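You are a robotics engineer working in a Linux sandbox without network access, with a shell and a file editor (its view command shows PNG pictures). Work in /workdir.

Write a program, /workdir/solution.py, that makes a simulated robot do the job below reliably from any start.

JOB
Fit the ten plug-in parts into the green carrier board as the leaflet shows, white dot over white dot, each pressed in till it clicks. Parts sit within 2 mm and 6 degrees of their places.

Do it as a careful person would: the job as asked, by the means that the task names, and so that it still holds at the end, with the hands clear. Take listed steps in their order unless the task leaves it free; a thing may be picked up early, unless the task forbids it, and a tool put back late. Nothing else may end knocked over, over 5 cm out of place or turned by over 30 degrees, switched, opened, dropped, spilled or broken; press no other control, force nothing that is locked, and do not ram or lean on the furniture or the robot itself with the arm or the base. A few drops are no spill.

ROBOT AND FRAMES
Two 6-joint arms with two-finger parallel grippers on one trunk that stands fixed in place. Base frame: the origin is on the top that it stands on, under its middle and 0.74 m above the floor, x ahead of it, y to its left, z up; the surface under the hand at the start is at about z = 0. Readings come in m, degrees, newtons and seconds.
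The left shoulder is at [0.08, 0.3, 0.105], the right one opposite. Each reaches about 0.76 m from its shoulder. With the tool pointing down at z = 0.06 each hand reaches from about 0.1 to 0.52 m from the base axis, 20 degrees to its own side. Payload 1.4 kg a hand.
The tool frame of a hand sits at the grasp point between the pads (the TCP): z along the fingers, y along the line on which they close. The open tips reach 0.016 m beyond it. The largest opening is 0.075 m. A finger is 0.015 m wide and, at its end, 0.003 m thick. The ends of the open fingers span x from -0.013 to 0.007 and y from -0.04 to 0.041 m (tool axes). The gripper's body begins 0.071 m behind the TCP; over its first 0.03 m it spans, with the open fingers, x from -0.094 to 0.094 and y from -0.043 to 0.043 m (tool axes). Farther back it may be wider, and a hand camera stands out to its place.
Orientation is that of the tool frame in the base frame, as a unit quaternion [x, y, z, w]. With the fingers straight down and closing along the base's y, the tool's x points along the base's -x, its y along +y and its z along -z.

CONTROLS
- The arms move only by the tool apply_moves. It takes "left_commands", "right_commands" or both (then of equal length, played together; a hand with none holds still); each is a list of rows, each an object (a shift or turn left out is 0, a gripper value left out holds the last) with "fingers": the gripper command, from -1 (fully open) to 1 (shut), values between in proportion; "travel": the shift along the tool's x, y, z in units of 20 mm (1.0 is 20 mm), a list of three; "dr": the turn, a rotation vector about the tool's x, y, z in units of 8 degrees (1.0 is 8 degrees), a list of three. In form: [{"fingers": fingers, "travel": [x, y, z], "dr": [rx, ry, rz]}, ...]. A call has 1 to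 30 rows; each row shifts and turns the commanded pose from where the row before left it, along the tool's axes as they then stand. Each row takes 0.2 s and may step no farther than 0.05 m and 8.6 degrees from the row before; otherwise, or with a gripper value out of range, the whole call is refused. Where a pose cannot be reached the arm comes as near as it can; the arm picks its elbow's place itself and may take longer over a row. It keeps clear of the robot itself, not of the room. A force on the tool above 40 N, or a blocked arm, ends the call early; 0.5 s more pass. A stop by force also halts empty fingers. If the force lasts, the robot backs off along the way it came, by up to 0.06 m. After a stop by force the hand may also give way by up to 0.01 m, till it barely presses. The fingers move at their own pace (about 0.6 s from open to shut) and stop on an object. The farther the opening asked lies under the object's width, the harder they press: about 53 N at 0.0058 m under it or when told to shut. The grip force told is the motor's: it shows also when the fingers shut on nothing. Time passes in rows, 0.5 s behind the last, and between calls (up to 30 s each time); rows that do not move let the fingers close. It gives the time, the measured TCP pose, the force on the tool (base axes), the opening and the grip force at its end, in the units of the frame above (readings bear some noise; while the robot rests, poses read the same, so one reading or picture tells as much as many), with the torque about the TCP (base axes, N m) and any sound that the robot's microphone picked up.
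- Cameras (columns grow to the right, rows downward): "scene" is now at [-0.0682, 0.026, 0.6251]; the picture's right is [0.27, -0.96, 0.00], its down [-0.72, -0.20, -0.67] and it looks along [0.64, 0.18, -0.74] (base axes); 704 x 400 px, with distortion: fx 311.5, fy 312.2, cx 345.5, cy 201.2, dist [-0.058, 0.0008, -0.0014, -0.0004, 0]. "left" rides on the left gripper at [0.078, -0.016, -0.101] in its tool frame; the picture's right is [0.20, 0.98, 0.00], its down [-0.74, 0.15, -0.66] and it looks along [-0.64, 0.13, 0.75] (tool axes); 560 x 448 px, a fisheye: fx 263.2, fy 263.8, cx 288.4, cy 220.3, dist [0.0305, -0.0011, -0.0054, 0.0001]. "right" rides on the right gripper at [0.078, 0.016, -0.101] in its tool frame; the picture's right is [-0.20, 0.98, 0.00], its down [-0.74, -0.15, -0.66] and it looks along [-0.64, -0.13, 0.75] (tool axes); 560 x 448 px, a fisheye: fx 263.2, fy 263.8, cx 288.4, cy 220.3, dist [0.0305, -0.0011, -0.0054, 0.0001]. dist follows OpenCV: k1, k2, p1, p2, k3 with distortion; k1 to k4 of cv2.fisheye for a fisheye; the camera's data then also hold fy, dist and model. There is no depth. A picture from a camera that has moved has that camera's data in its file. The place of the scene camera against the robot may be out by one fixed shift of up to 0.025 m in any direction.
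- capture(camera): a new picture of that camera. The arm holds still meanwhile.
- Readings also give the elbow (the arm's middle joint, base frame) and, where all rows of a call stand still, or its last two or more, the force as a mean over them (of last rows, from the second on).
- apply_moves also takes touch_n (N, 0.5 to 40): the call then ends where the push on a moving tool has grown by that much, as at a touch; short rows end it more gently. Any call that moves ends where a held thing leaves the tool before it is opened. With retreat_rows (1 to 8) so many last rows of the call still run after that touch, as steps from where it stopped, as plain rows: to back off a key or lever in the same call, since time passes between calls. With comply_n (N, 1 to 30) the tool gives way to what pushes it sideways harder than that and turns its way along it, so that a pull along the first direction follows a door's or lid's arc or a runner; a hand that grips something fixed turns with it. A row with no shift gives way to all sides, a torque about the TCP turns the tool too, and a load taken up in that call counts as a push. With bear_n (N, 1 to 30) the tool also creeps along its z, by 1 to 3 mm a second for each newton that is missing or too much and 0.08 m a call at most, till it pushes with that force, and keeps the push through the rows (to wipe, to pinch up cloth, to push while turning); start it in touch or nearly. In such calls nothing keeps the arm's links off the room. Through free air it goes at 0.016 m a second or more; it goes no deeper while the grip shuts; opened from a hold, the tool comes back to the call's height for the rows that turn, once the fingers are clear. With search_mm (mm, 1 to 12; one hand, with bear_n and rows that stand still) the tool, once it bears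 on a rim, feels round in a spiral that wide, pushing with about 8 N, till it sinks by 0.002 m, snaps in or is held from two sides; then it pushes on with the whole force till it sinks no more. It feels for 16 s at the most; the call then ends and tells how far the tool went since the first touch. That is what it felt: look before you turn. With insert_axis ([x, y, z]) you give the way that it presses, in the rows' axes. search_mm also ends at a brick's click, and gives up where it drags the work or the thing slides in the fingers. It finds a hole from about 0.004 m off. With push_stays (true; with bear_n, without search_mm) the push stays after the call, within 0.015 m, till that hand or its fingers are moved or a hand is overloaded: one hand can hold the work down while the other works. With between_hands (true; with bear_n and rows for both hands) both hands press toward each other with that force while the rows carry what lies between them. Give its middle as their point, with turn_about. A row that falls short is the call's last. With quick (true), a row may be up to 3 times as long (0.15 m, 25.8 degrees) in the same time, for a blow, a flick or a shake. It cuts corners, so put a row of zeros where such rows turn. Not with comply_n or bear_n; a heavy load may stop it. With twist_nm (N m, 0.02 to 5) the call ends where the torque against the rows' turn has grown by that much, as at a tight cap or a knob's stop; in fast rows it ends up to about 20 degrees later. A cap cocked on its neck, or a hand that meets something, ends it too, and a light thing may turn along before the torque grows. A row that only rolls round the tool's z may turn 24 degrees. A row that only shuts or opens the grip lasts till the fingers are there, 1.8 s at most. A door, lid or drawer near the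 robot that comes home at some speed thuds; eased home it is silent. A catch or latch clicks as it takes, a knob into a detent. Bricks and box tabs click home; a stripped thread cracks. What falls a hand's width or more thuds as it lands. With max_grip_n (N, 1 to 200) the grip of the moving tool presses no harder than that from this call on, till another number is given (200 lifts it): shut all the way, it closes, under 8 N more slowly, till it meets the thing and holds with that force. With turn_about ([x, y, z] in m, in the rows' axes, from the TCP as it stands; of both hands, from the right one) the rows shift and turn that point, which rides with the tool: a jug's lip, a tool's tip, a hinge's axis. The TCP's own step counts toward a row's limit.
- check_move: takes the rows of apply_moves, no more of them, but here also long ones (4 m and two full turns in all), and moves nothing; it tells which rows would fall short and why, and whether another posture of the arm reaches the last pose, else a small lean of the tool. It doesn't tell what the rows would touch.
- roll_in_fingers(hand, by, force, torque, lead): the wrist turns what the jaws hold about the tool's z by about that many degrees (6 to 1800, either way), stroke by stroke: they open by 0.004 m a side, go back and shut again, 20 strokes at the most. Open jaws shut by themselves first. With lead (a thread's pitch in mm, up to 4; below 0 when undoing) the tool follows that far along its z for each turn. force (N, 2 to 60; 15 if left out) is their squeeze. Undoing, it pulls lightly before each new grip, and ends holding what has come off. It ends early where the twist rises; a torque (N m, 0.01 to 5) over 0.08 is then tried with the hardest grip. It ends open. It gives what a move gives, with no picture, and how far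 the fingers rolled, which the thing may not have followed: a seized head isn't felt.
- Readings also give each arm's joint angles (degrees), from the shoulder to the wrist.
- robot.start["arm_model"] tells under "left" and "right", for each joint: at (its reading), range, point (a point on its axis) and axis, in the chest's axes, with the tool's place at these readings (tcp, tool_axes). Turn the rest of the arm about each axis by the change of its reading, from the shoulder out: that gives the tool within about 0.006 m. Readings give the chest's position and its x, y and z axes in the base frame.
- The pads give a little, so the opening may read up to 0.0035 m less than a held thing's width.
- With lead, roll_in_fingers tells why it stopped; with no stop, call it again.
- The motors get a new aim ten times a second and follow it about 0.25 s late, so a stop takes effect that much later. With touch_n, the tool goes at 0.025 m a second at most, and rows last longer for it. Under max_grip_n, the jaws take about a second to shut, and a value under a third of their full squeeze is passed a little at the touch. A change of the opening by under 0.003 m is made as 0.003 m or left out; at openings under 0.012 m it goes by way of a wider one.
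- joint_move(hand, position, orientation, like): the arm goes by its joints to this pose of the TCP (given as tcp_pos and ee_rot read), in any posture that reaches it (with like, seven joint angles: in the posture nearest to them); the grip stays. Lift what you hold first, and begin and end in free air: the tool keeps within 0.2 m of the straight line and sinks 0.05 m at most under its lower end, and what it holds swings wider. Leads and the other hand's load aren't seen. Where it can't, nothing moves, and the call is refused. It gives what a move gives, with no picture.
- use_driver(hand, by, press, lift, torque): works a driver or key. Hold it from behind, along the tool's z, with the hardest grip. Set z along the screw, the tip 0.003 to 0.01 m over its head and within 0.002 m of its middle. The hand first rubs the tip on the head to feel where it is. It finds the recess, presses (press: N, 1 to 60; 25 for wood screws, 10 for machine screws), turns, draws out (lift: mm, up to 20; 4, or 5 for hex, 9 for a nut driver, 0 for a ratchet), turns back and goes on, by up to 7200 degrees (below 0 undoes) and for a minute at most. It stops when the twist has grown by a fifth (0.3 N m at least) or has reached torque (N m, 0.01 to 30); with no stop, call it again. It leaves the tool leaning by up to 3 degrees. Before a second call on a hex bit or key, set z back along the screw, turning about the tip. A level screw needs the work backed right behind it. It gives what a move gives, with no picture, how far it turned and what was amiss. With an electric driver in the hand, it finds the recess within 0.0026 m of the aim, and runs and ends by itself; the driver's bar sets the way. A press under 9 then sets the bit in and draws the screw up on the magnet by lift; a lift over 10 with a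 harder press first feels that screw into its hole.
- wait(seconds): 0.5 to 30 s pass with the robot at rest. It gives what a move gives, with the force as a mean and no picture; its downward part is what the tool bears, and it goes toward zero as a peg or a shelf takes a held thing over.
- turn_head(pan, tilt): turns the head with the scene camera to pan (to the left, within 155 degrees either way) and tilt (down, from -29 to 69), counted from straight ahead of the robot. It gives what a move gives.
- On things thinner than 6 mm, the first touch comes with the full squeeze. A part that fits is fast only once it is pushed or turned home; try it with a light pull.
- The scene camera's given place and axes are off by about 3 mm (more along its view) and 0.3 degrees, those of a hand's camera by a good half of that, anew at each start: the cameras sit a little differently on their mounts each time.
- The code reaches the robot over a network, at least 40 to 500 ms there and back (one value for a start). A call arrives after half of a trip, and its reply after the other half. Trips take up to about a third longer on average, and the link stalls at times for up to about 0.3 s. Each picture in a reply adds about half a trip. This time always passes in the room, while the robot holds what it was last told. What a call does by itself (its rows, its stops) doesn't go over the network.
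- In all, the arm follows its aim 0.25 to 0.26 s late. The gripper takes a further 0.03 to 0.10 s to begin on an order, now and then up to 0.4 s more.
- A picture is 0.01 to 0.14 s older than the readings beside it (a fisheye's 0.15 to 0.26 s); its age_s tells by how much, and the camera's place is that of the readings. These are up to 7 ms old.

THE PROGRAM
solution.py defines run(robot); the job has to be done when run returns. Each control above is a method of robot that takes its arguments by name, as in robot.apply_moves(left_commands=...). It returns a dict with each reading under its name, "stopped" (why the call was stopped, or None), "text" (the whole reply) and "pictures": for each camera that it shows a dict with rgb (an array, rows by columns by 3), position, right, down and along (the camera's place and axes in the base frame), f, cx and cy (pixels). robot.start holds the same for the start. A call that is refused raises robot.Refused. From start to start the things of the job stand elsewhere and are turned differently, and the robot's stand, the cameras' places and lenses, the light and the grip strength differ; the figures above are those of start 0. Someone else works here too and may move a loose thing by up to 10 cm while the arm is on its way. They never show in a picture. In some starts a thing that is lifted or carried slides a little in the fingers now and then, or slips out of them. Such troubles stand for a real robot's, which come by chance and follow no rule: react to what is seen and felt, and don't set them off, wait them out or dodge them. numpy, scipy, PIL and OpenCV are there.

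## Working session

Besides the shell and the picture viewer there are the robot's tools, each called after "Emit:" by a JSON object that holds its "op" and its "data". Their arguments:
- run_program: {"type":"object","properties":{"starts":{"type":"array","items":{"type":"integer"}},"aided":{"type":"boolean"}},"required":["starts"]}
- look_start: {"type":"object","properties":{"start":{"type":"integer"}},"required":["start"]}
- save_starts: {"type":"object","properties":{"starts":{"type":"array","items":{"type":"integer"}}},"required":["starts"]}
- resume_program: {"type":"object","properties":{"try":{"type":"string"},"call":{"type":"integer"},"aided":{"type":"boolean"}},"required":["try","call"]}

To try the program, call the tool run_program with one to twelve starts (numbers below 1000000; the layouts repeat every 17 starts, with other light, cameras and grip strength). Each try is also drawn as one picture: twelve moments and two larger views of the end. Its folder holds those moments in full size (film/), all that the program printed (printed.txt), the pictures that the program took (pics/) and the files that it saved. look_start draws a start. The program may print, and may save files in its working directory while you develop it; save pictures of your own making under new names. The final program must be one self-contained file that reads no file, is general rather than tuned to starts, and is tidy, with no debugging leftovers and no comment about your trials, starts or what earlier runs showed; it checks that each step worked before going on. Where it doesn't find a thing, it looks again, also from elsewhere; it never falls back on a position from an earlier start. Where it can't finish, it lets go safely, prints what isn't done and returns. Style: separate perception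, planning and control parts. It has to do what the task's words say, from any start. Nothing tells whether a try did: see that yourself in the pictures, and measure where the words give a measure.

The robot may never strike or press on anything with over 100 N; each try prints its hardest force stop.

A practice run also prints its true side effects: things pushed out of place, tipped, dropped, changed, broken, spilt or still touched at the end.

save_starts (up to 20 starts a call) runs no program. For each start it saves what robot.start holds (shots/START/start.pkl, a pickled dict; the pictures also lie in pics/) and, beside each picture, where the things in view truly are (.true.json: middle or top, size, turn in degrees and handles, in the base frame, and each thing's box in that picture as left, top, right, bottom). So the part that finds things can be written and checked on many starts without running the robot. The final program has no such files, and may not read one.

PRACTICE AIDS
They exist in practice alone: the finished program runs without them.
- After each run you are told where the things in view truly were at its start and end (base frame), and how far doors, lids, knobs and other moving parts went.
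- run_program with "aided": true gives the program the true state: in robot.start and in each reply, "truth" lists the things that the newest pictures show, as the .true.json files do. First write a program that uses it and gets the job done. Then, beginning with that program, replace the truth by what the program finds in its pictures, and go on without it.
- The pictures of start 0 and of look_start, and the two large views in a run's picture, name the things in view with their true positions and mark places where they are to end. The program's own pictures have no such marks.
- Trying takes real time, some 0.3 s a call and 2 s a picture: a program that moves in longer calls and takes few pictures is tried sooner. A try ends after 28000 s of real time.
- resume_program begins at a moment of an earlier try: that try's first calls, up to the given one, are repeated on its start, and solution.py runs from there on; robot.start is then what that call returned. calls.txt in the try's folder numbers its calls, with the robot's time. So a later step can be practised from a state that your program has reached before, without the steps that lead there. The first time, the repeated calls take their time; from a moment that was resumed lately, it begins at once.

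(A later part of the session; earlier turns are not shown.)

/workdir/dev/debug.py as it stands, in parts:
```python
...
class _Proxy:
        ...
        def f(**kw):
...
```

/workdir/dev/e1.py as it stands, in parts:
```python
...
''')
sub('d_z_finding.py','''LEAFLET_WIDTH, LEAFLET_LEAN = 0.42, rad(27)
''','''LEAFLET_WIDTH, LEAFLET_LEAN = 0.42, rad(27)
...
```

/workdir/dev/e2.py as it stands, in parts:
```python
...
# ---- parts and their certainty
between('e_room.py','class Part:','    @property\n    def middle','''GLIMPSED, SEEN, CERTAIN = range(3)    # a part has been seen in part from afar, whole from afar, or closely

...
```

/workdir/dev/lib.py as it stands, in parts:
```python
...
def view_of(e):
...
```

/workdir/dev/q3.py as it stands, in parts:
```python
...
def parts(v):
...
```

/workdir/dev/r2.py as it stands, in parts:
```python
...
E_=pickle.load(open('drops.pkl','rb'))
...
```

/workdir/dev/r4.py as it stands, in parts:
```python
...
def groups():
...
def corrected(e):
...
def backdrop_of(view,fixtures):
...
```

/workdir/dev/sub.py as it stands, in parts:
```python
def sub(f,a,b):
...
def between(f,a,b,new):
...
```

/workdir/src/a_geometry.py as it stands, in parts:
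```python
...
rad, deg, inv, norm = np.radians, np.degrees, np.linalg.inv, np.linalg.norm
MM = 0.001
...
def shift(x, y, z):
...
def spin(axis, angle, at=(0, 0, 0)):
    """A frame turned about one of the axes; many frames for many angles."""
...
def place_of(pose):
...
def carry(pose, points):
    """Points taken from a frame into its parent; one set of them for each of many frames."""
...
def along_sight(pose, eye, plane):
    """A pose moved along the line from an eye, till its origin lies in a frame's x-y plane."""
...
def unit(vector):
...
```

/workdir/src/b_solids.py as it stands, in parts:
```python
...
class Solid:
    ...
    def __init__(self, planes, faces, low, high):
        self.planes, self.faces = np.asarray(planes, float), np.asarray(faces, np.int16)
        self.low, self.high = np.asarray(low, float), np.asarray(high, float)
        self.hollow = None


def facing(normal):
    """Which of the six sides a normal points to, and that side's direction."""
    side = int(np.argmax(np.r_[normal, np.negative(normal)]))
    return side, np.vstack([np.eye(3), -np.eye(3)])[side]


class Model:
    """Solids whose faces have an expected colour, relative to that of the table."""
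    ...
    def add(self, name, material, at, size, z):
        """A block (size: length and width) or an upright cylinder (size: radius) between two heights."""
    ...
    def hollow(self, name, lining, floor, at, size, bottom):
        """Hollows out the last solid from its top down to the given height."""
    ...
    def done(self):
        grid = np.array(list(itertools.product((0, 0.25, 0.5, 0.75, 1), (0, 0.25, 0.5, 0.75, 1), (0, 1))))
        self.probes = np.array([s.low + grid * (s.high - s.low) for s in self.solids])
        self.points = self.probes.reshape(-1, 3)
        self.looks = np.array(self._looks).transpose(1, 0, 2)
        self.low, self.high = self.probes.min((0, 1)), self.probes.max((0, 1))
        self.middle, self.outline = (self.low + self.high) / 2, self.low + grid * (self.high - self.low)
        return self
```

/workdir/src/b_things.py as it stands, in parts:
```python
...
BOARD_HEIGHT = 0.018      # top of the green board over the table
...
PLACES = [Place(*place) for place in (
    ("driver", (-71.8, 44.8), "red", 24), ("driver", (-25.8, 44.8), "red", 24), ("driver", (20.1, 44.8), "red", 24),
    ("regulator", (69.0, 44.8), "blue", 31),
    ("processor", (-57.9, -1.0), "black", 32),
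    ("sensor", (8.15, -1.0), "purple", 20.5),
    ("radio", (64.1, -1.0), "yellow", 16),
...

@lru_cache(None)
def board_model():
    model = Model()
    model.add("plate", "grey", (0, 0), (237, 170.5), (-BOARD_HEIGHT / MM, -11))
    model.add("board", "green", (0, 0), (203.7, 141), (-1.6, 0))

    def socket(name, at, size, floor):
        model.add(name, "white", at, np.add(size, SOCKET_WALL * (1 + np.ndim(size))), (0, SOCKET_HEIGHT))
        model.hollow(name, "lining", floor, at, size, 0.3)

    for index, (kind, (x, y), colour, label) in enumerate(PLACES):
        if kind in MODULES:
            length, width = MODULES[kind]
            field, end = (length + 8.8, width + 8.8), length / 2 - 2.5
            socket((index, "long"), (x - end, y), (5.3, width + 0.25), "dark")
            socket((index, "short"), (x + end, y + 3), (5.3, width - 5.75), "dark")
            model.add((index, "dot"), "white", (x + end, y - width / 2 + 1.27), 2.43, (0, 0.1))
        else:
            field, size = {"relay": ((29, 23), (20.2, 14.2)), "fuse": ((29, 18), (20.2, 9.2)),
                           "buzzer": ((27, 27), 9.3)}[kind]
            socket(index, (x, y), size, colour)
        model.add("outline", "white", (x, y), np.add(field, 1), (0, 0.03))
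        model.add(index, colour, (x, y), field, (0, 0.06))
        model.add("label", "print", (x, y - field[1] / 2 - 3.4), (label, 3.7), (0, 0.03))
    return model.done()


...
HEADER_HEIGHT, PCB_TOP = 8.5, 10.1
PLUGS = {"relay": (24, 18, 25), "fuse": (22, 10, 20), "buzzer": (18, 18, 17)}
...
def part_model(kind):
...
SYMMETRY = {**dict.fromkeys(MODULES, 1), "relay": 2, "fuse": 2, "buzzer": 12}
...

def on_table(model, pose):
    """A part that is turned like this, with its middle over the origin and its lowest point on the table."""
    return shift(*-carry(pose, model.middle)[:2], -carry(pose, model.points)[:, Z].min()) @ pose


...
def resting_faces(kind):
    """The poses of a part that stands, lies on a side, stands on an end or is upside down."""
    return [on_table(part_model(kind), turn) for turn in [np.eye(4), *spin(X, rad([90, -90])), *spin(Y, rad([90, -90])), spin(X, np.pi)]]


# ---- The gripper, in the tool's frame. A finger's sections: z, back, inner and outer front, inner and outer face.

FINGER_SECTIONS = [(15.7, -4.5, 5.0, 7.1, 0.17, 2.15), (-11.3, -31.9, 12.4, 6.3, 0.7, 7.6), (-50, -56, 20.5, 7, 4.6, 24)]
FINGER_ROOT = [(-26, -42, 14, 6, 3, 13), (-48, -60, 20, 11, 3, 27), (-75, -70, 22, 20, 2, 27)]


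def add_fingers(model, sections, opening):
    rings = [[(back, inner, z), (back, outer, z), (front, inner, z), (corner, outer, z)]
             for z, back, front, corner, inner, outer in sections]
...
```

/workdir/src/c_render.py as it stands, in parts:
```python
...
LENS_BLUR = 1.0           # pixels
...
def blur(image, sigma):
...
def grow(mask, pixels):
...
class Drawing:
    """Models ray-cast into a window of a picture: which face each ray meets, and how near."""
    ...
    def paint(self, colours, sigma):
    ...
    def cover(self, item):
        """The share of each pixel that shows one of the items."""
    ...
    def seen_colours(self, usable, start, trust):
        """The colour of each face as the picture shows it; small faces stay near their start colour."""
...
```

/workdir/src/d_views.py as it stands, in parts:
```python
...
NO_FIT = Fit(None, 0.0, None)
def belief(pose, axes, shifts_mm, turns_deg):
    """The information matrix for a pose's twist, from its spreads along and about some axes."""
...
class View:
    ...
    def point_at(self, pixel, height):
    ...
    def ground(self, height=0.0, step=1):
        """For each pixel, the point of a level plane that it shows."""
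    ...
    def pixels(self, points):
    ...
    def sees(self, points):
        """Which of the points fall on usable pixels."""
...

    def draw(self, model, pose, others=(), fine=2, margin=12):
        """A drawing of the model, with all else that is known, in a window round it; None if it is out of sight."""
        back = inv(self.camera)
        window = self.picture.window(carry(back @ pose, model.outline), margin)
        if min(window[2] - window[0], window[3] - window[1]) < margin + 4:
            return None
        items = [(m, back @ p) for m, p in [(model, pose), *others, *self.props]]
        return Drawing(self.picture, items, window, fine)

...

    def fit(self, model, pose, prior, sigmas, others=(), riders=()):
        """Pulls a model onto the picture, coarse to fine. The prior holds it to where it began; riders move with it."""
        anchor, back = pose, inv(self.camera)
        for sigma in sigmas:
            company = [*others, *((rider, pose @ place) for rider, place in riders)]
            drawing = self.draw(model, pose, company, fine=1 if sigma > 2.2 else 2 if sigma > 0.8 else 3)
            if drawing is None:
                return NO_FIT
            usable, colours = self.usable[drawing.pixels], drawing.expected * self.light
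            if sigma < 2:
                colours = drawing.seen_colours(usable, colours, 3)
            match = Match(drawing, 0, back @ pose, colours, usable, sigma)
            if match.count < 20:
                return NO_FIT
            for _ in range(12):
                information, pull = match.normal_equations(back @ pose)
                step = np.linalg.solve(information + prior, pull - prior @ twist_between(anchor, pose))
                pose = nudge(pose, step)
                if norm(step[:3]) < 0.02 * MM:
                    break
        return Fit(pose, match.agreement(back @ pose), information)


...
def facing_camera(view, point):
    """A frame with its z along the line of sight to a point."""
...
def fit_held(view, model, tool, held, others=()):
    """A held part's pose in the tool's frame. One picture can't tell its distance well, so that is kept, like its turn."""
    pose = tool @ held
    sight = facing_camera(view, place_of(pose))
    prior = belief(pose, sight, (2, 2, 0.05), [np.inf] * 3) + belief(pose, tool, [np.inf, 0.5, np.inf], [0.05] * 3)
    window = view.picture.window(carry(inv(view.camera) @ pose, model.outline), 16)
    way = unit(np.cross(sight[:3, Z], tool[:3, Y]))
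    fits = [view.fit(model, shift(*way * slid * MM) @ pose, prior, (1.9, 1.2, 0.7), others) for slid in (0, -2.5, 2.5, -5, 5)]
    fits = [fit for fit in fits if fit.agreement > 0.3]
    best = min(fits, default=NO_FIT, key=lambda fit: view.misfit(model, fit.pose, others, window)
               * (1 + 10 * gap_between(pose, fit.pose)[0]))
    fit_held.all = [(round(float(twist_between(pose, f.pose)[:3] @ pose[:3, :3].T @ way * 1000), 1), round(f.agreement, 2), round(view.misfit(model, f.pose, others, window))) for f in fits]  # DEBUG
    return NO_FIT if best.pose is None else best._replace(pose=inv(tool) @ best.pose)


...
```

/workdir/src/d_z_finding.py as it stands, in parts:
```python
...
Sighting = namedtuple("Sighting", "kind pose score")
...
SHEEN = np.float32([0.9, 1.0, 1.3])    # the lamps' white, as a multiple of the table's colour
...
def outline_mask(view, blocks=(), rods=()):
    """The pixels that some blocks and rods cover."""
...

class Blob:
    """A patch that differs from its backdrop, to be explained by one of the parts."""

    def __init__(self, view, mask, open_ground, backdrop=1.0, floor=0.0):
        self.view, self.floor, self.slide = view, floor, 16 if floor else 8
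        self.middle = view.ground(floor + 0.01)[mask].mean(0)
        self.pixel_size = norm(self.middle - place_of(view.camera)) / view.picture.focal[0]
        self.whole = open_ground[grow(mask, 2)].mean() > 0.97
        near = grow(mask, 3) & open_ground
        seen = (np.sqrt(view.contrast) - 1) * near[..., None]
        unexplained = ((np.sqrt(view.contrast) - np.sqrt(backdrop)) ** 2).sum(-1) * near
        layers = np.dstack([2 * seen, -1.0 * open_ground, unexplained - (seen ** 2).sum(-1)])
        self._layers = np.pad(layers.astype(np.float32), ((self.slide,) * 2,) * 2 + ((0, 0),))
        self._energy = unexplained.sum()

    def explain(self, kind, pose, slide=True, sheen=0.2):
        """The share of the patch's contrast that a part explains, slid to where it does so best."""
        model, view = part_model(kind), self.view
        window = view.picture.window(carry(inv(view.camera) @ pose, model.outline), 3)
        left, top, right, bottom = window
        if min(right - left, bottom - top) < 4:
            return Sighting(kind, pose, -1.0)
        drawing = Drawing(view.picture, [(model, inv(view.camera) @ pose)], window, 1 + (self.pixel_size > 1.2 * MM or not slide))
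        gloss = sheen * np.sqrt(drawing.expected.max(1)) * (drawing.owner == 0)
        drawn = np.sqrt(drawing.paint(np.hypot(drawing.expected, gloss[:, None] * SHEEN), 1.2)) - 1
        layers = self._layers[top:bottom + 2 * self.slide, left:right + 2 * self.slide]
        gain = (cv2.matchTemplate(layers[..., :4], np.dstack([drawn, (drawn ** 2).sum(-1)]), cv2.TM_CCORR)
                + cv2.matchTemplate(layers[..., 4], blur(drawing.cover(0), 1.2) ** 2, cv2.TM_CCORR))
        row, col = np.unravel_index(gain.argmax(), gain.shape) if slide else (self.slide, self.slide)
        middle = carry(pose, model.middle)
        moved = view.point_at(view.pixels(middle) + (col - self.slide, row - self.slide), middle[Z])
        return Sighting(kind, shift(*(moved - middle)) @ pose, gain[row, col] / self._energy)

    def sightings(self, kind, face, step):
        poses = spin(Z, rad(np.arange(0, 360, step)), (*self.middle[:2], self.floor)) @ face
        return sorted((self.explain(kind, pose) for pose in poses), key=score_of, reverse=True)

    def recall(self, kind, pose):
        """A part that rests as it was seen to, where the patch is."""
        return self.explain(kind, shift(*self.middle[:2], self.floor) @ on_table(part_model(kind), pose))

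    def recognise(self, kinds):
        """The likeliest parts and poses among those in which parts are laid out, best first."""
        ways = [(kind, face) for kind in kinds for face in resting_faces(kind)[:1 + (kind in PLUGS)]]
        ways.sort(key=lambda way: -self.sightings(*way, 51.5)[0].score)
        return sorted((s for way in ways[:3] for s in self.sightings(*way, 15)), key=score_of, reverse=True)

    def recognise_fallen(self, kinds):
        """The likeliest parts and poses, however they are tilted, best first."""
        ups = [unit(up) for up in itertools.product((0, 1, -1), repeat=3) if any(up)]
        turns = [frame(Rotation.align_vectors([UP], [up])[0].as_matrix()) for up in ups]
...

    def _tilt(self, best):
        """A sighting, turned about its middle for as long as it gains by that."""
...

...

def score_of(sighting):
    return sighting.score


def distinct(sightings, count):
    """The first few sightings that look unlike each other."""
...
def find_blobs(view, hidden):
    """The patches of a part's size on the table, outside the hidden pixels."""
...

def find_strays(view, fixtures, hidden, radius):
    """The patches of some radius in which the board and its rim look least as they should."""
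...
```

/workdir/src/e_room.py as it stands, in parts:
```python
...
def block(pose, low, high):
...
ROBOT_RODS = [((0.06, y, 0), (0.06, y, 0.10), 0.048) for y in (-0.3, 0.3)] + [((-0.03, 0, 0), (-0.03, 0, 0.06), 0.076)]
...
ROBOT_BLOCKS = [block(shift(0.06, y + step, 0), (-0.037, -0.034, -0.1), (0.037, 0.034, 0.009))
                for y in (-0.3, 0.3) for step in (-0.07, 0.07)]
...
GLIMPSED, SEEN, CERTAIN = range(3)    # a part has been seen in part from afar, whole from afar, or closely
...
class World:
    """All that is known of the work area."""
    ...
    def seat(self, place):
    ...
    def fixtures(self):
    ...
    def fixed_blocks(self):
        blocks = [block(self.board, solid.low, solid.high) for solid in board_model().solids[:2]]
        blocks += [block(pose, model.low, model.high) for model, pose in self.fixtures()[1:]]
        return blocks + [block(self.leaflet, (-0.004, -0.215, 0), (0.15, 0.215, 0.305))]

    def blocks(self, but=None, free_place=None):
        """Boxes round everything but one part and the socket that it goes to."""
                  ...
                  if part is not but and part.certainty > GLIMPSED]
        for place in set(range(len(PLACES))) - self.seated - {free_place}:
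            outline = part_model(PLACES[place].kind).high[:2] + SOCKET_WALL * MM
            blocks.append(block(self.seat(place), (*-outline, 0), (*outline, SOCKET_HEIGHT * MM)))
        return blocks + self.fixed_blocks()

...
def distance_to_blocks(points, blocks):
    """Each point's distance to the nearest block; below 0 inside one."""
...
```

```bash
cd /workdir/dev && python - <<'E'
from sub import *
# ---- models
sub('b_solids.py','''        self.points = self.probes.reshape(-1, 3)
''','''        self.points = np.vstack([solid.pull_in(probes) for solid, probes in zip(self.solids, self.probes)])
''')
sub('b_solids.py','''        self.hollow = None

''','''        self.hollow = None

    def pull_in(self, points):
        """Points of the box round the body, moved toward its upright axis till they are on the body."""
        axis = (self.low + self.high) / 2 * (1, 1, 0) + points * (0, 0, 1)
        walls = self.planes[self.planes[:, Z] == 0]
        excess = ((points - axis) @ walls[:, :3].T / (walls[:, 3] - axis @ walls[:, :3].T)).max(1, initial=1)
        return axis + (points - axis) / excess[:, None]

''')
sub('b_things.py','''def on_table(model, pose):''','''@lru_cache(None)
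def part_boxes(kind):
    """One or two boxes round a part: the lower and upper corners of each."""
    model = part_model(kind)
    tall = model.points[model.points[:, Z] > (PCB_TOP + 1) * MM]
    return [(model.low, (*model.high[:2], PCB_TOP * MM)), ((*tall.min(0)[:2], 0), tall.max(0))][kind in PLUGS:]


def on_table(model, pose):''')
sub('b_things.py','''spin(X, np.pi)]]

''','''spin(X, np.pi)]]


@lru_cache(None)
def any_tilts(kind):
    """Poses of a part on the table with each of 26 directions upward."""
    ups = [unit(up) for up in itertools.product((0, 1, -1), repeat=3) if any(up)]
    turns = [spin(Y, -np.arccos(up[Z])) @ spin(Z, -np.arctan2(up[Y], up[X])) for up in ups]
    return [on_table(part_model(kind), turn) for turn in turns]

''')
# ---- views
between('d_views.py','    def draw(self, model','''    def fit(self, model''','''    def window(self, model, pose, margin):
        return self.picture.window(carry(inv(self.camera) @ pose, model.outline), margin)

    def drawing(self, things, window=None, fine=2):
        things = [(model, inv(self.camera) @ pose) for model, pose in things]
        return Drawing(self.picture, things, window or (0, 0, *self.picture.size), fine)

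    def draw(self, model, pose, others=(), fine=2, margin=12):
        """A drawing of the model, with all else that is known, in a window round it; None if it is out of sight."""
        window = self.window(model, pose, margin)
        if min(window[2] - window[0], window[3] - window[1]) < margin + 4:
            return None
        return self.drawing([(model, pose), *others, *self.props], window, fine)

    def misfit(self, things, window):
        """How much of a window some things leave unexplained, whatever their faces' colours."""
        drawing = self.drawing([*things, *self.props], window)
        usable = self.usable[drawing.pixels]
        drawn = drawing.paint(drawing.seen_colours(usable, drawing.expected * self.light, 3), LENS_BLUR)
        error = np.sqrt(self.picture.rgb[drawing.pixels] / self.light) - np.sqrt(drawn / self.light)
        return np.log1p((error ** 2).sum(-1) / 0.12 ** 2)[usable].sum()

    def covered(self):
        """The pixels that the props cover."""
        return self.drawing(self.props, fine=1).face > 0

''')
sub('d_views.py','''    window = view.picture.window(carry(inv(view.camera) @ pose, model.outline), 16)
    way = unit(np.cross(sight[:3, Z], tool[:3, Y]))''','''    window, way = view.window(model, pose, 16), unit(np.cross(sight[:3, Z], tool[:3, Y]))''')
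sub('d_views.py','key=lambda fit: view.misfit(model, fit.pose, others, window)','key=lambda fit: view.misfit([(model, fit.pose), *others], window)')
sub('d_views.py','round(view.misfit(model, f.pose, others, window))','round(view.misfit([(model, f.pose), *others], window))')
# ---- finding
between('d_z_finding.py','class Blob:','def score_of(','''class Blob:
    """A patch that differs from its backdrop, to be explained by one of the parts."""

    def __init__(self, view, mask, open_ground, backdrop=1.0, floor=0.0):
        self.view, self.floor, self.slide = view, floor, 16 if floor else 8
        self.middle = view.ground(floor + 0.01)[mask].mean(0)
        self.pixel_size = norm(self.middle - place_of(view.camera)) / view.picture.focal[0]
        self.whole = open_ground[grow(mask, 2)].mean() > 0.97
        near = grow(mask, 3) & open_ground
        seen = (np.sqrt(view.contrast) - 1) * near[..., None]
        unexplained = ((np.sqrt(view.contrast) - np.sqrt(backdrop)) ** 2).sum(-1) * near
        layers = np.dstack([2 * seen, -1.0 * open_ground, unexplained - (seen ** 2).sum(-1)])
        self._layers = np.pad(layers.astype(np.float32), ((self.slide,) * 2,) * 2 + ((0, 0),))
        self._energy = unexplained.sum() + 1e-6

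    def explain(self, kind, pose, slide=True, sheen=0.2):
        """The share of the patch's contrast that a part explains, slid to where it does so best."""
        model, view = part_model(kind), self.view
        left, top, right, bottom = window = view.window(model, pose, 3)
        if min(right - left, bottom - top) < 4:
            return Sighting(kind, pose, -1.0)
        drawing = view.drawing([(model, pose)], window, 1 + (self.pixel_size > 1.2 * MM or not slide))
        gloss = sheen * np.sqrt(drawing.expected.max(1)) * (drawing.owner == 0)
        drawn = np.sqrt(drawing.paint(np.hypot(drawing.expected, gloss[:, None] * SHEEN), 1.2)) - 1
        layers = self._layers[top:bottom + 2 * self.slide, left:right + 2 * self.slide]
        gain = (cv2.matchTemplate(layers[..., :4], np.dstack([drawn, (drawn ** 2).sum(-1)]), cv2.TM_CCORR)
                + cv2.matchTemplate(layers[..., 4], blur(drawing.cover(0), 1.2) ** 2, cv2.TM_CCORR))
        row, col = np.unravel_index(gain.argmax(), gain.shape) if slide else (self.slide, self.slide)
        middle = carry(pose, model.middle)
        moved = view.point_at(view.pixels(middle) + (col - self.slide, row - self.slide), middle[Z])
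        return Sighting(kind, shift(*(moved - middle)) @ pose, gain[row, col] / self._energy)

    def sightings(self, ways, step):
        """Some parts, each resting in some way, at every so many degrees; the best first."""
        yaws = spin(Z, rad(np.arange(0, 360, step)), (*self.middle[:2], self.floor))
        return sorted((self.explain(kind, pose) for kind, face in ways for pose in yaws @ face), key=score_of, reverse=True)

    def recall(self, kind, pose):
        """A part that rests as it was seen to, where the patch is."""
        return self.explain(kind, shift(*self.middle[:2], self.floor) @ on_table(part_model(kind), pose))

    def recognise(self, kinds):
        """The likeliest parts and poses among those in which parts are laid out."""
        ways = [(kind, face) for kind in kinds for face in resting_faces(kind)[:1 + (kind in PLUGS)]]
        return self.sightings(sorted(ways, key=lambda way: -self.sightings([way], 51.5)[0].score)[:3], 15)

    def recognise_fallen(self, kind):
        """The likeliest poses of a part, however it is tilted."""
        return self.sightings([(kind, tilt) for tilt in any_tilts(kind)], 24)

    def pinpoint(self, sightings, others, expected=(), fallen=False):
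        """The best of some sightings on the table once each has been fitted closely. The expected ones are always tried."""
        likely, results = [s for s in sightings if s.score > sightings[0].score - 0.2], []
        for kind, pose, _ in distinct([*expected, *likely], 10 if fallen else 5):
            model, tilt = part_model(kind), 12 if fallen else 0.1
            fit = self.view.fit(model, pose, belief(pose, np.eye(4), [10, 10, 1.5], [tilt, tilt, 10]), (3, 2, 1.2, 0.7), others)
            if fit.pose is not None:
                height = on_table(model, fit.pose)[Z, 3]
                score = (fit.agreement + max(self.explain(kind, fit.pose, False, sheen).score for sheen in (0, 0.3, 0.55))) / 2
                score -= 10 * max(abs(fit.pose[Z, 3] - height) - 0.004, 0)
                results.append(Sighting(kind, along_sight(fit.pose, place_of(self.view.camera), shift(0, 0, height)), score))
        self.results = sorted(results, key=lambda s: -s.score)  # DEBUG
        return max(results, key=score_of, default=sightings[0]._replace(score=0.0))


''')
between('d_z_finding.py','def find_strays(',None,'''def backdrop_of(view, things):
    """The contrast that a view would have with just these things on the table, and with the lamps' sheen that it shows."""
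    drawing = view.drawing(things)
    colours = drawing.seen_colours(view.usable, drawing.expected * view.light, 300) / view.light
    backdrop = drawing.paint(np.where(drawing.owner[:, None] < 0, 1, colours), 1.2)
    sheen = cv2.medianBlur(((view.contrast ** 2 - backdrop ** 2) / SHEEN ** 2).min(-1).clip(0), 5)
    return np.sqrt(backdrop ** 2 + cv2.erode(sheen, np.ones((3, 3)))[..., None] * SHEEN ** 2)


class StraySearch:
    """Finds a part that has fallen onto the board or beside it, from several views."""

    def __init__(self, views, world, kind):
        self.views, self.board, self.kind, self.model = views, world.board, kind, part_model(kind)
        self.things = world.fixtures() + [(part.model, part.pose) for part in world.loose if part.certainty > GLIMPSED]
        self.blocks, self.size = world.blocks(), norm(self.model.high - self.model.low)

    def best(self):
        """The part's pose, or None."""
        found = [self._verify(blobs, pose) for blobs in self._odd_spots() if len(blobs) > 1 for pose in self._guesses(blobs)]
        self.found = sorted(found, key=score_of, reverse=True)  # DEBUG
        return max((sighting for sighting in found if sighting.score > 0), key=score_of, default=NO_FIT).pose

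    def _odd_spots(self):
        """For each of the spots that look least as they should, a blob in each view of it."""
        grid = carry(self.board, np.stack([*np.mgrid[-140:140, -105:105], np.full((280, 210), 8)], -1) * MM)
        backdrops, logs = [backdrop_of(view, self.things) for view in self.views], 0
        for view, backdrop in zip(self.views, backdrops):
            error = blur(np.minimum(norm(np.sqrt(view.contrast) - np.sqrt(backdrop), axis=-1), 0.35), 1.5) + 0.02
            logs += view.sees(grid) * np.log(cv2.remap(error, view.pixels(grid).astype(np.float32), None, cv2.INTER_NEAREST) + 1e-6)
        count = sum(view.sees(grid) for view in self.views)
        oddness = blur(np.exp(2 * logs / np.maximum(count, 1)) * (count > 1), 0.18 * self.size / MM)
        for _ in range(4):
            spot = grid[np.unravel_index(oddness.argmax(), oddness.shape)]
            oddness[norm(grid - spot, axis=-1) < 0.025] = 0
            yield [Blob(view, norm(view.ground(spot[Z]) - spot, axis=-1) < self.size / 2 + 0.012, view.usable, backdrop, BOARD_HEIGHT)
                   for view, backdrop in zip(self.views, backdrops) if view.sees(spot[None])[0]]

    def _support(self, pose):
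        """1 for a part that rests on something, less if it floats or is sunk in."""
        points = carry(pose, self.model.points)
        return np.exp(-(min(distance_to_blocks(points, self.blocks).min(), points[:, Z].min()) / 0.007) ** 2)

    def _share(self, blobs, pose):
        return np.mean([blob.explain(self.kind, pose, False).score for blob in blobs])

    def _guesses(self, blobs):
        """Poses that one view suggests and the others bear out."""
        guesses = []
        for blob in blobs:
            for _, pose, _ in distinct(blob.recognise_fallen(self.kind), 10):
                sight = unit(carry(pose, self.model.middle) - place_of(blob.view.camera))
                poses = [shift(*sight * depth * MM) @ pose for depth in range(-12, 13, 4)]
                guesses.append(max((Sighting(self.kind, pose, self._share(blobs, pose) * self._support(pose)) for pose in poses),
                                   key=score_of))
        return [guess.pose for guess in sorted(guesses, key=score_of, reverse=True)[:10]]

    def _verify(self, blobs, pose):
        """A guess fitted to the views in turn, and scored by how much better they are explained with it."""
        agreements, misfits = [], []
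        for sigmas, view in itertools.product([(3, 2), (1.9, 1.2), (1.2,)], [blob.view for blob in blobs]):
            prior = belief(pose, facing_camera(view, place_of(pose)), [4, 4, 0.5], [8] * 3)
            fit = view.fit(self.model, pose, prior, sigmas, self.things)
            if fit.pose is None:
                return Sighting(self.kind, pose, 0)
            pose, agreements = fit.pose, agreements[1 - len(blobs):] + [fit.agreement]
        for blob in blobs:
            window = blob.view.window(self.model, pose, 6)
            misfits.append([blob.view.misfit(self.things + part, window) * blob.pixel_size ** 2 for part in ([], [(self.model, pose)])])
        (before, after), agreement = np.mean(misfits, 0), np.mean(agreements)
        sure = agreement > 0.68 and after < 0.75 * before and self._share(blobs, pose) > 0
        return Sighting(self.kind, pose, sure * (before - after) * agreement ** 2 * self._support(pose))
''')
# ---- room
sub('e_room.py','''        blocks += [block(pose, model.low, model.high) for model, pose in self.fixtures()[1:]]
''','''        blocks += [block(self.seat(place), *box) for place in self.seated for box in part_boxes(PLACES[place].kind)]
''')
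between('e_room.py','''        for place in set(range(len(PLACES))) - self.seated - {free_place}:''','''        return blocks + self.fixed_blocks()''','''        blocks += [block(self.board, solid.low, solid.high) for place in set(range(len(PLACES))) - self.seated - {free_place}
                   for solid in board_model().sockets[place]]
''')
sub('b_things.py','''    model = Model()
    model.add("plate"''','''    model = Model()
    model.sockets = [[] for _ in PLACES]
    model.add("plate"''')
sub('b_things.py','''        model.hollow(name, "lining", floor, at, size, 0.3)
''','''        model.hollow(name, "lining", floor, at, size, 0.3)
        model.sockets[name[0]].append(model.solids[-1])
''')
sub('b_things.py','socket(index, (x, y), size, colour)','socket((index, "socket"), (x, y), size, colour)')
E
grep -n "SOCKET_WALL\|SOCKET_HEIGHT" ../src/*
cat > r10.py <<'E'
from r4 import *
from lib import backdrop_of
gs=groups()
off=[e for e in E_ if not e['on'] and e['tag']!='table']; offs=[g for g in [off[i:i+3] for i in range(0,len(off),3)] if g[0]['run'][9:] in ('6','15') or g[0]['n']==413]
for g,kind in ([(g,None) for g in gs]+[(g,k) for g,k in zip(offs*2,list(SYMMETRY)*2)][:8])[int(sys.argv[1])::2]:
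    views=[corrected(e) for e in g]; w=World(g[0]['wboard'],shift(0.6,0,0)); w.seated=g[0]['seated']; k=kind or g[0]['kind']; m=part_model(k); c=np.array(g[0]['t']['centre'])
    t0=time.time(); s=StraySearch(views,w,k); p=s.best()
    print('X' if kind else '',g[0]['run'][9:],k,g[0]['t']['tilt'],' | '.join(f"{sc*1e6:.0f} d{norm(carry(p,m.middle)-c)*1000:.0f} t{deg(np.arccos(p[2,2])):.0f}" for _,p,sc in s.found[:6] if sc>0),f'{time.time()-t0:.0f}s',flush=True)
    if not kind and p is not None: pickle.dump((w,k,p),open(f'/workdir/tmp/stray_{g[0]["run"][9:]}_{k}.pkl','wb'))
E
python r10.py 0 > r3a.log & python r10.py 1 > r3b.log; wait; cat r3a.log r3b.log | sort
```

```text
../src/b_things.py:25:SOCKET_HEIGHT = 5.7
../src/b_things.py:26:SOCKET_WALL = 2.2
../src/b_things.py:55:        model.add(name, "white", at, np.add(size, SOCKET_WALL * (1 + np.ndim(size))), (0, SOCKET_HEIGHT))
 10 radio 148 1135 d3 t150 | 1127 d3 t151 | 1115 d3 t150 | 1113 d3 t150 | 1112 d3 t150 | 1111 d3 t150 28s
 11 buzzer 90 447 d2 t87 | 442 d2 t93 | 441 d2 t93 | 426 d2 t90 | 330 d4 t100 | 329 d3 t97 18s
 12 driver 112 987 d3 t111 | 875 d4 t112 | 776 d3 t110 | 615 d4 t113 | 598 d4 t114 | 573 d4 t111 28s
 12 radio 30 1078 d4 t32 | 1068 d4 t32 | 1065 d4 t33 | 1011 d4 t31 | 983 d4 t35 | 967 d4 t31 25s
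 12 sensor 0 851 d4 t2 | 644 d168 t161 | 625 d4 t3 | 522 d121 t10 | 467 d165 t165 | 397 d175 t9 19s
 14 fuse 90 360 d1 t93 | 323 d2 t94 | 318 d2 t94 | 312 d2 t94 | 312 d3 t92 | 307 d3 t92 20s
 14 processor 0 1078 d2 t1 | 1077 d2 t1 | 1076 d2 t1 | 1054 d2 t2 28s
 14 sensor 127 856 d2 t127 | 851 d2 t127 | 848 d2 t127 | 821 d3 t126 | 383 d2 t143 | 305 d51 t65 20s
 16 buzzer 90 321 d1 t88 | 248 d129 t82 | 235 d127 t95 | 206 d5 t173 | 195 d2 t7 | 195 d2 t7 21s
 16 fuse 90 723 d2 t132 | 721 d2 t132 | 719 d2 t132 | 704 d3 t109 | 698 d3 t109 | 603 d3 t136 20s
 16 relay 90 1581 d2 t89 | 1580 d2 t89 | 1577 d2 t89 | 1564 d2 t88 | 1027 d9 t92 | 882 d3 t87 22s
 9 processor 7 1748 d1 t8 | 1739 d1 t8 35s
X 11 sensor 126  22s
X 15 radio 90  24s
X 15 relay 90  17s
X 6 buzzer 90  16s
X 6 driver 90  22s
X 6 fuse 90  15s
X 6 processor 90  24s
X 6 regulator 90  20s
```

```bash
cd /workdir/dev && cat > r11.py <<'E'
from r2 import *
tiles=[]
for e in [e for e in E_ if not e['on'] and e['tag']!='board'][int(sys.argv[1])::2]:
    v=view_of(e); w=World(e['wboard'],shift(0.7,0,0)); w.seated=e['seated']; k=e['kind']; m=part_model(k); c=np.array(e['t']['centre'])
    hidden=grow(outline_mask(v,w.fixed_blocks()+ROBOT_BLOCKS,ROBOT_RODS)|v.covered(),2)
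    b=min(find_blobs(v,hidden),key=lambda b:norm(b.middle-c),default=None)
    if b is None or norm(b.middle-c)>0.025: print(e['run'][9:],e['n'],k,'no blob'); continue
    t0=time.time(); s1=b.recognise([k]); f1=b.pinpoint(s1,w.fixtures()); s2=b.recognise_fallen(k); f2=b.pinpoint(s2,w.fixtures(),fallen=True)
    d=lambda f:f"{f.score:.2f} d{norm(carry(f.pose,m.middle)-c)*1000:.0f} t{deg(np.arccos(np.clip(f.pose[2,2],-1,1))):.0f}"
    print(e['run'][9:],e['n'],k,e['t']['tilt'],'whole'*int(b.whole),'px %.2f'%(b.pixel_size*1000),'| std',f'{s1[0].score:.2f}',d(f1),'| fallen',f'{s2[0].score:.2f}',' ; '.join(d(f) for f in b.results[:4]),f'{time.time()-t0:.1f}s',flush=True)
E
python r11.py 0 > r3a.log & python r11.py 1 > r3b.log; wait; cat r3a.log r3b.log | sort -k3,4
```

```text
10 359 buzzer 0 whole px 0.65 | std 0.93 0.95 d2 t0 | fallen 0.93 0.92 d2 t2 ; 0.65 d3 t116 ; 0.65 d3 t98 ; 0.60 d4 t74 1.3s
10 363 buzzer 0 whole px 0.61 | std 0.88 0.94 d2 t0 | fallen 0.88 0.87 d2 t10 ; 0.50 d5 t156 1.0s
14 488 buzzer 90 whole px 0.63 | std 0.95 0.95 d1 t90 | fallen 0.96 0.93 d1 t95 ; 0.92 d2 t107 ; 0.91 d1 t89 ; 0.91 d2 t73 1.4s
14 490 buzzer 90 whole px 0.61 | std 0.92 0.93 d1 t90 | fallen 0.94 0.92 d2 t92 ; 0.92 d2 t87 ; 0.90 d1 t97 ; 0.90 d1 t87 1.3s
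15 420 buzzer 90 whole px 0.65 | std 0.93 0.90 d2 t90 | fallen 0.92 0.90 d3 t91 ; 0.87 d3 t92 ; 0.87 d3 t86 ; 0.87 d3 t99 1.4s
15 422 buzzer 90 whole px 0.61 | std 0.95 0.93 d1 t90 | fallen 0.95 0.91 d1 t87 ; 0.89 d2 t97 ; 0.88 d1 t90 ; 0.86 d1 t86 1.4s
6 392 buzzer 90 whole px 0.64 | std 0.91 0.90 d3 t90 | fallen 0.92 0.90 d3 t80 ; 0.89 d5 t67 ; 0.88 d4 t116 ; 0.88 d5 t76 1.4s
6 395 buzzer 90 whole px 0.62 | std 0.94 0.94 d4 t90 | fallen 0.95 0.92 d4 t85 ; 0.90 d5 t87 ; 0.90 d5 t90 ; 0.87 d6 t109 1.5s
12 192 driver 180 whole px 0.66 | std 0.50 0.46 d4 t0 | fallen 0.94 0.94 d1 t179 ; 0.94 d1 t178 ; 0.87 d3 t136 ; 0.86 d4 t134 1.8s
12 196 driver 180 whole px 0.62 | std 0.42 0.38 d4 t0 | fallen 0.81 0.91 d3 t178 ; 0.89 d3 t177 ; 0.88 d3 t175 ; 0.80 d3 t177 1.8s
9 315 fuse 180 whole px 0.64 | std 0.74 0.73 d1 t0 | fallen 0.84 0.84 d0 t178 ; 0.79 d2 t91 ; 0.78 d2 t90 ; 0.76 d4 t138 1.4s
9 319 fuse 180 whole px 0.62 | std 0.56 0.60 d1 t0 | fallen 0.59 0.74 d2 t89 ; 0.73 d1 t169 ; 0.73 d2 t92 ; 0.69 d1 t167 1.2s
10 403 fuse 90 whole px 0.63 | std 0.80 0.74 d2 t90 | fallen 0.80 0.83 d6 t111 ; 0.82 d6 t99 ; 0.81 d5 t89 ; 0.80 d7 t131 1.4s
10 405 fuse 90 whole px 0.60 | std 0.84 0.83 d2 t90 | fallen 0.84 0.82 d2 t90 ; 0.80 d6 t91 ; 0.80 d6 t50 ; 0.80 d7 t92 1.5s
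11 502 fuse 90 whole px 0.62 | std 0.85 0.81 d2 t90 | fallen 0.86 0.85 d6 t103 ; 0.82 d7 t106 ; 0.82 d3 t78 ; 0.80 d7 t139 1.4s
11 506 fuse 90 whole px 0.60 | std 0.61 0.77 d1 t90 | fallen 0.62 0.79 d3 t84 ; 0.76 d2 t94 ; 0.73 d6 t52 ; 0.72 d2 t87 1.5s
12 167 fuse 90 whole px 0.61 | std 0.80 0.73 d2 t90 | fallen 0.79 0.74 d2 t90 ; 0.73 d3 t86 ; 0.69 d7 t131 ; 0.69 d4 t92 1.5s
12 169 fuse 90 whole px 0.59 | std 0.82 0.77 d1 t90 | fallen 0.81 0.78 d2 t86 ; 0.77 d1 t90 ; 0.76 d5 t99 ; 0.74 d8 t134 1.6s
15 457 fuse 90 whole px 0.63 | std 0.84 0.75 d0 t90 | fallen 0.84 0.76 d6 t100 ; 0.76 d7 t132 ; 0.76 d1 t87 ; 0.75 d3 t99 1.5s
15 460 fuse 90 whole px 0.46 | std 0.90 0.91 d2 t90 | fallen 0.87 0.91 d2 t91 ; 0.81 d4 t88 ; 0.81 d2 t89 ; 0.81 d4 t88 1.8s
6 427 fuse 90 whole px 0.63 | std 0.78 0.72 d4 t90 | fallen 0.78 0.72 d9 t93 ; 0.71 d4 t95 ; 0.70 d8 t89 ; 0.69 d6 t100 1.4s
6 434 fuse 90 whole px 0.61 | std 0.81 0.75 d3 t90 | fallen 0.81 0.77 d3 t87 ; 0.75 d4 t97 ; 0.73 d8 t94 ; 0.73 d8 t95 1.5s
14 512 radio 0 whole px 0.65 | std 0.75 0.87 d1 t0 | fallen 0.63 0.87 d1 t2 ; 0.87 d1 t3 1.3s
14 514 radio 0 whole px 0.62 | std 0.52 0.67 d2 t0 | fallen 0.43 0.67 d2 t3 1.3s
6 454 radio 0 whole px 0.63 | std 0.73 0.80 d2 t0 | fallen 0.65 0.80 d2 t2 1.2s
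6 456 radio 0 whole px 0.61 | std -0.34 0.42 d3 t0 | fallen -0.42 0.45 d3 t5 ; 0.14 d5 t52 1.3s
11 415 radio 126 whole px 0.64 | std 0.18 0.25 d2 t0 | fallen 0.90 0.90 d2 t126 ; 0.87 d2 t131 ; 0.82 d2 t127 1.5s
11 417 radio 126 whole px 0.61 | std 0.18 0.24 d2 t0 | fallen 0.90 0.90 d2 t126 ; 0.87 d2 t131 ; 0.82 d2 t127 1.7s
9 344 radio 126 whole px 0.64 | std 0.16 0.22 d3 t0 | fallen 0.87 0.94 d2 t125 ; 0.81 d2 t125 ; 0.72 d6 t122 ; 0.62 d6 t124 1.6s
9 346 radio 126 whole px 0.61 | std 0.15 0.20 d4 t0 | fallen 0.88 0.94 d1 t125 ; 0.81 d2 t125 ; 0.74 d5 t123 1.7s
12 142 regulator 0 whole px 0.63 | std 0.83 0.81 d1 t0 | fallen 0.78 0.82 d2 t2 ; 0.70 d3 t8 1.3s
12 144 regulator 0 whole px 0.61 | std 0.77 0.77 d1 t0 | fallen 0.71 0.76 d1 t3 ; 0.75 d1 t2 ; 0.71 d2 t5 ; 0.59 d10 t93 1.8s
10 430 relay 0 whole px 0.65 | std 0.87 0.84 d1 t0 | fallen 0.86 0.84 d1 t2 ; 0.77 d2 t7 1.2s
10 433 relay 0 whole px 0.64 | std 0.88 0.81 d1 t0 | fallen 0.88 0.79 d1 t3 ; 0.79 d4 t37 ; 0.79 d1 t4 ; 0.74 d3 t11 1.6s
11 471 relay 90 whole px 0.66 | std 0.80 0.78 d4 t90 | fallen 0.84 0.94 d2 t88 ; 0.94 d2 t89 ; 0.92 d2 t88 ; 0.79 d5 t97 1.5s
11 473 relay 90 whole px 0.63 | std 0.72 0.71 d5 t90 | fallen 0.82 0.86 d2 t84 ; 0.68 d5 t89 1.3s
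15 394 relay 90 whole px 0.64 | std 0.89 0.92 d1 t90 | fallen 0.86 0.93 d1 t87 ; 0.93 d1 t87 ; 0.90 d3 t86 ; 0.85 d6 t83 1.4s
15 396 relay 90 whole px 0.62 | std 0.72 0.86 d1 t90 | fallen 0.68 0.85 d2 t89 ; 0.84 d1 t91 ; 0.72 d6 t68 ; 0.70 d7 t18 1.3s
6 368 relay 90 whole px 0.65 | std 0.79 0.86 d5 t90 | fallen 0.72 0.87 d3 t78 ; 0.87 d5 t78 ; 0.85 d3 t77 ; 0.81 d7 t89 1.9s
6 371 relay 90  px 0.62 | std 0.71 0.86 d4 t90 | fallen 0.60 0.87 d4 t85 ; 0.65 d5 t71 1.6s
9 265 relay 90 whole px 0.65 | std 0.92 0.92 d2 t90 | fallen 0.85 0.93 d2 t88 ; 0.93 d2 t88 ; 0.85 d7 t84 ; 0.85 d7 t83 1.3s
9 269 relay 90 whole px 0.61 | std 0.65 0.83 d1 t90 | fallen 0.56 0.84 d1 t83 ; 0.73 d5 t78 ; 0.35 d7 t28 1.3s
9 292 sensor 127 whole px 0.65 | std 0.28 0.37 d3 t0 | fallen 0.93 0.93 d1 t128 ; 0.93 d2 t127 ; 0.92 d1 t128 ; 0.81 d8 t151 1.5s
9 294 sensor 127 whole px 0.61 | std 0.11 0.35 d2 t0 | fallen 0.91 0.88 d2 t125 ; 0.85 d2 t123 ; 0.84 d2 t123 ; 0.73 d7 t137 1.5s
```

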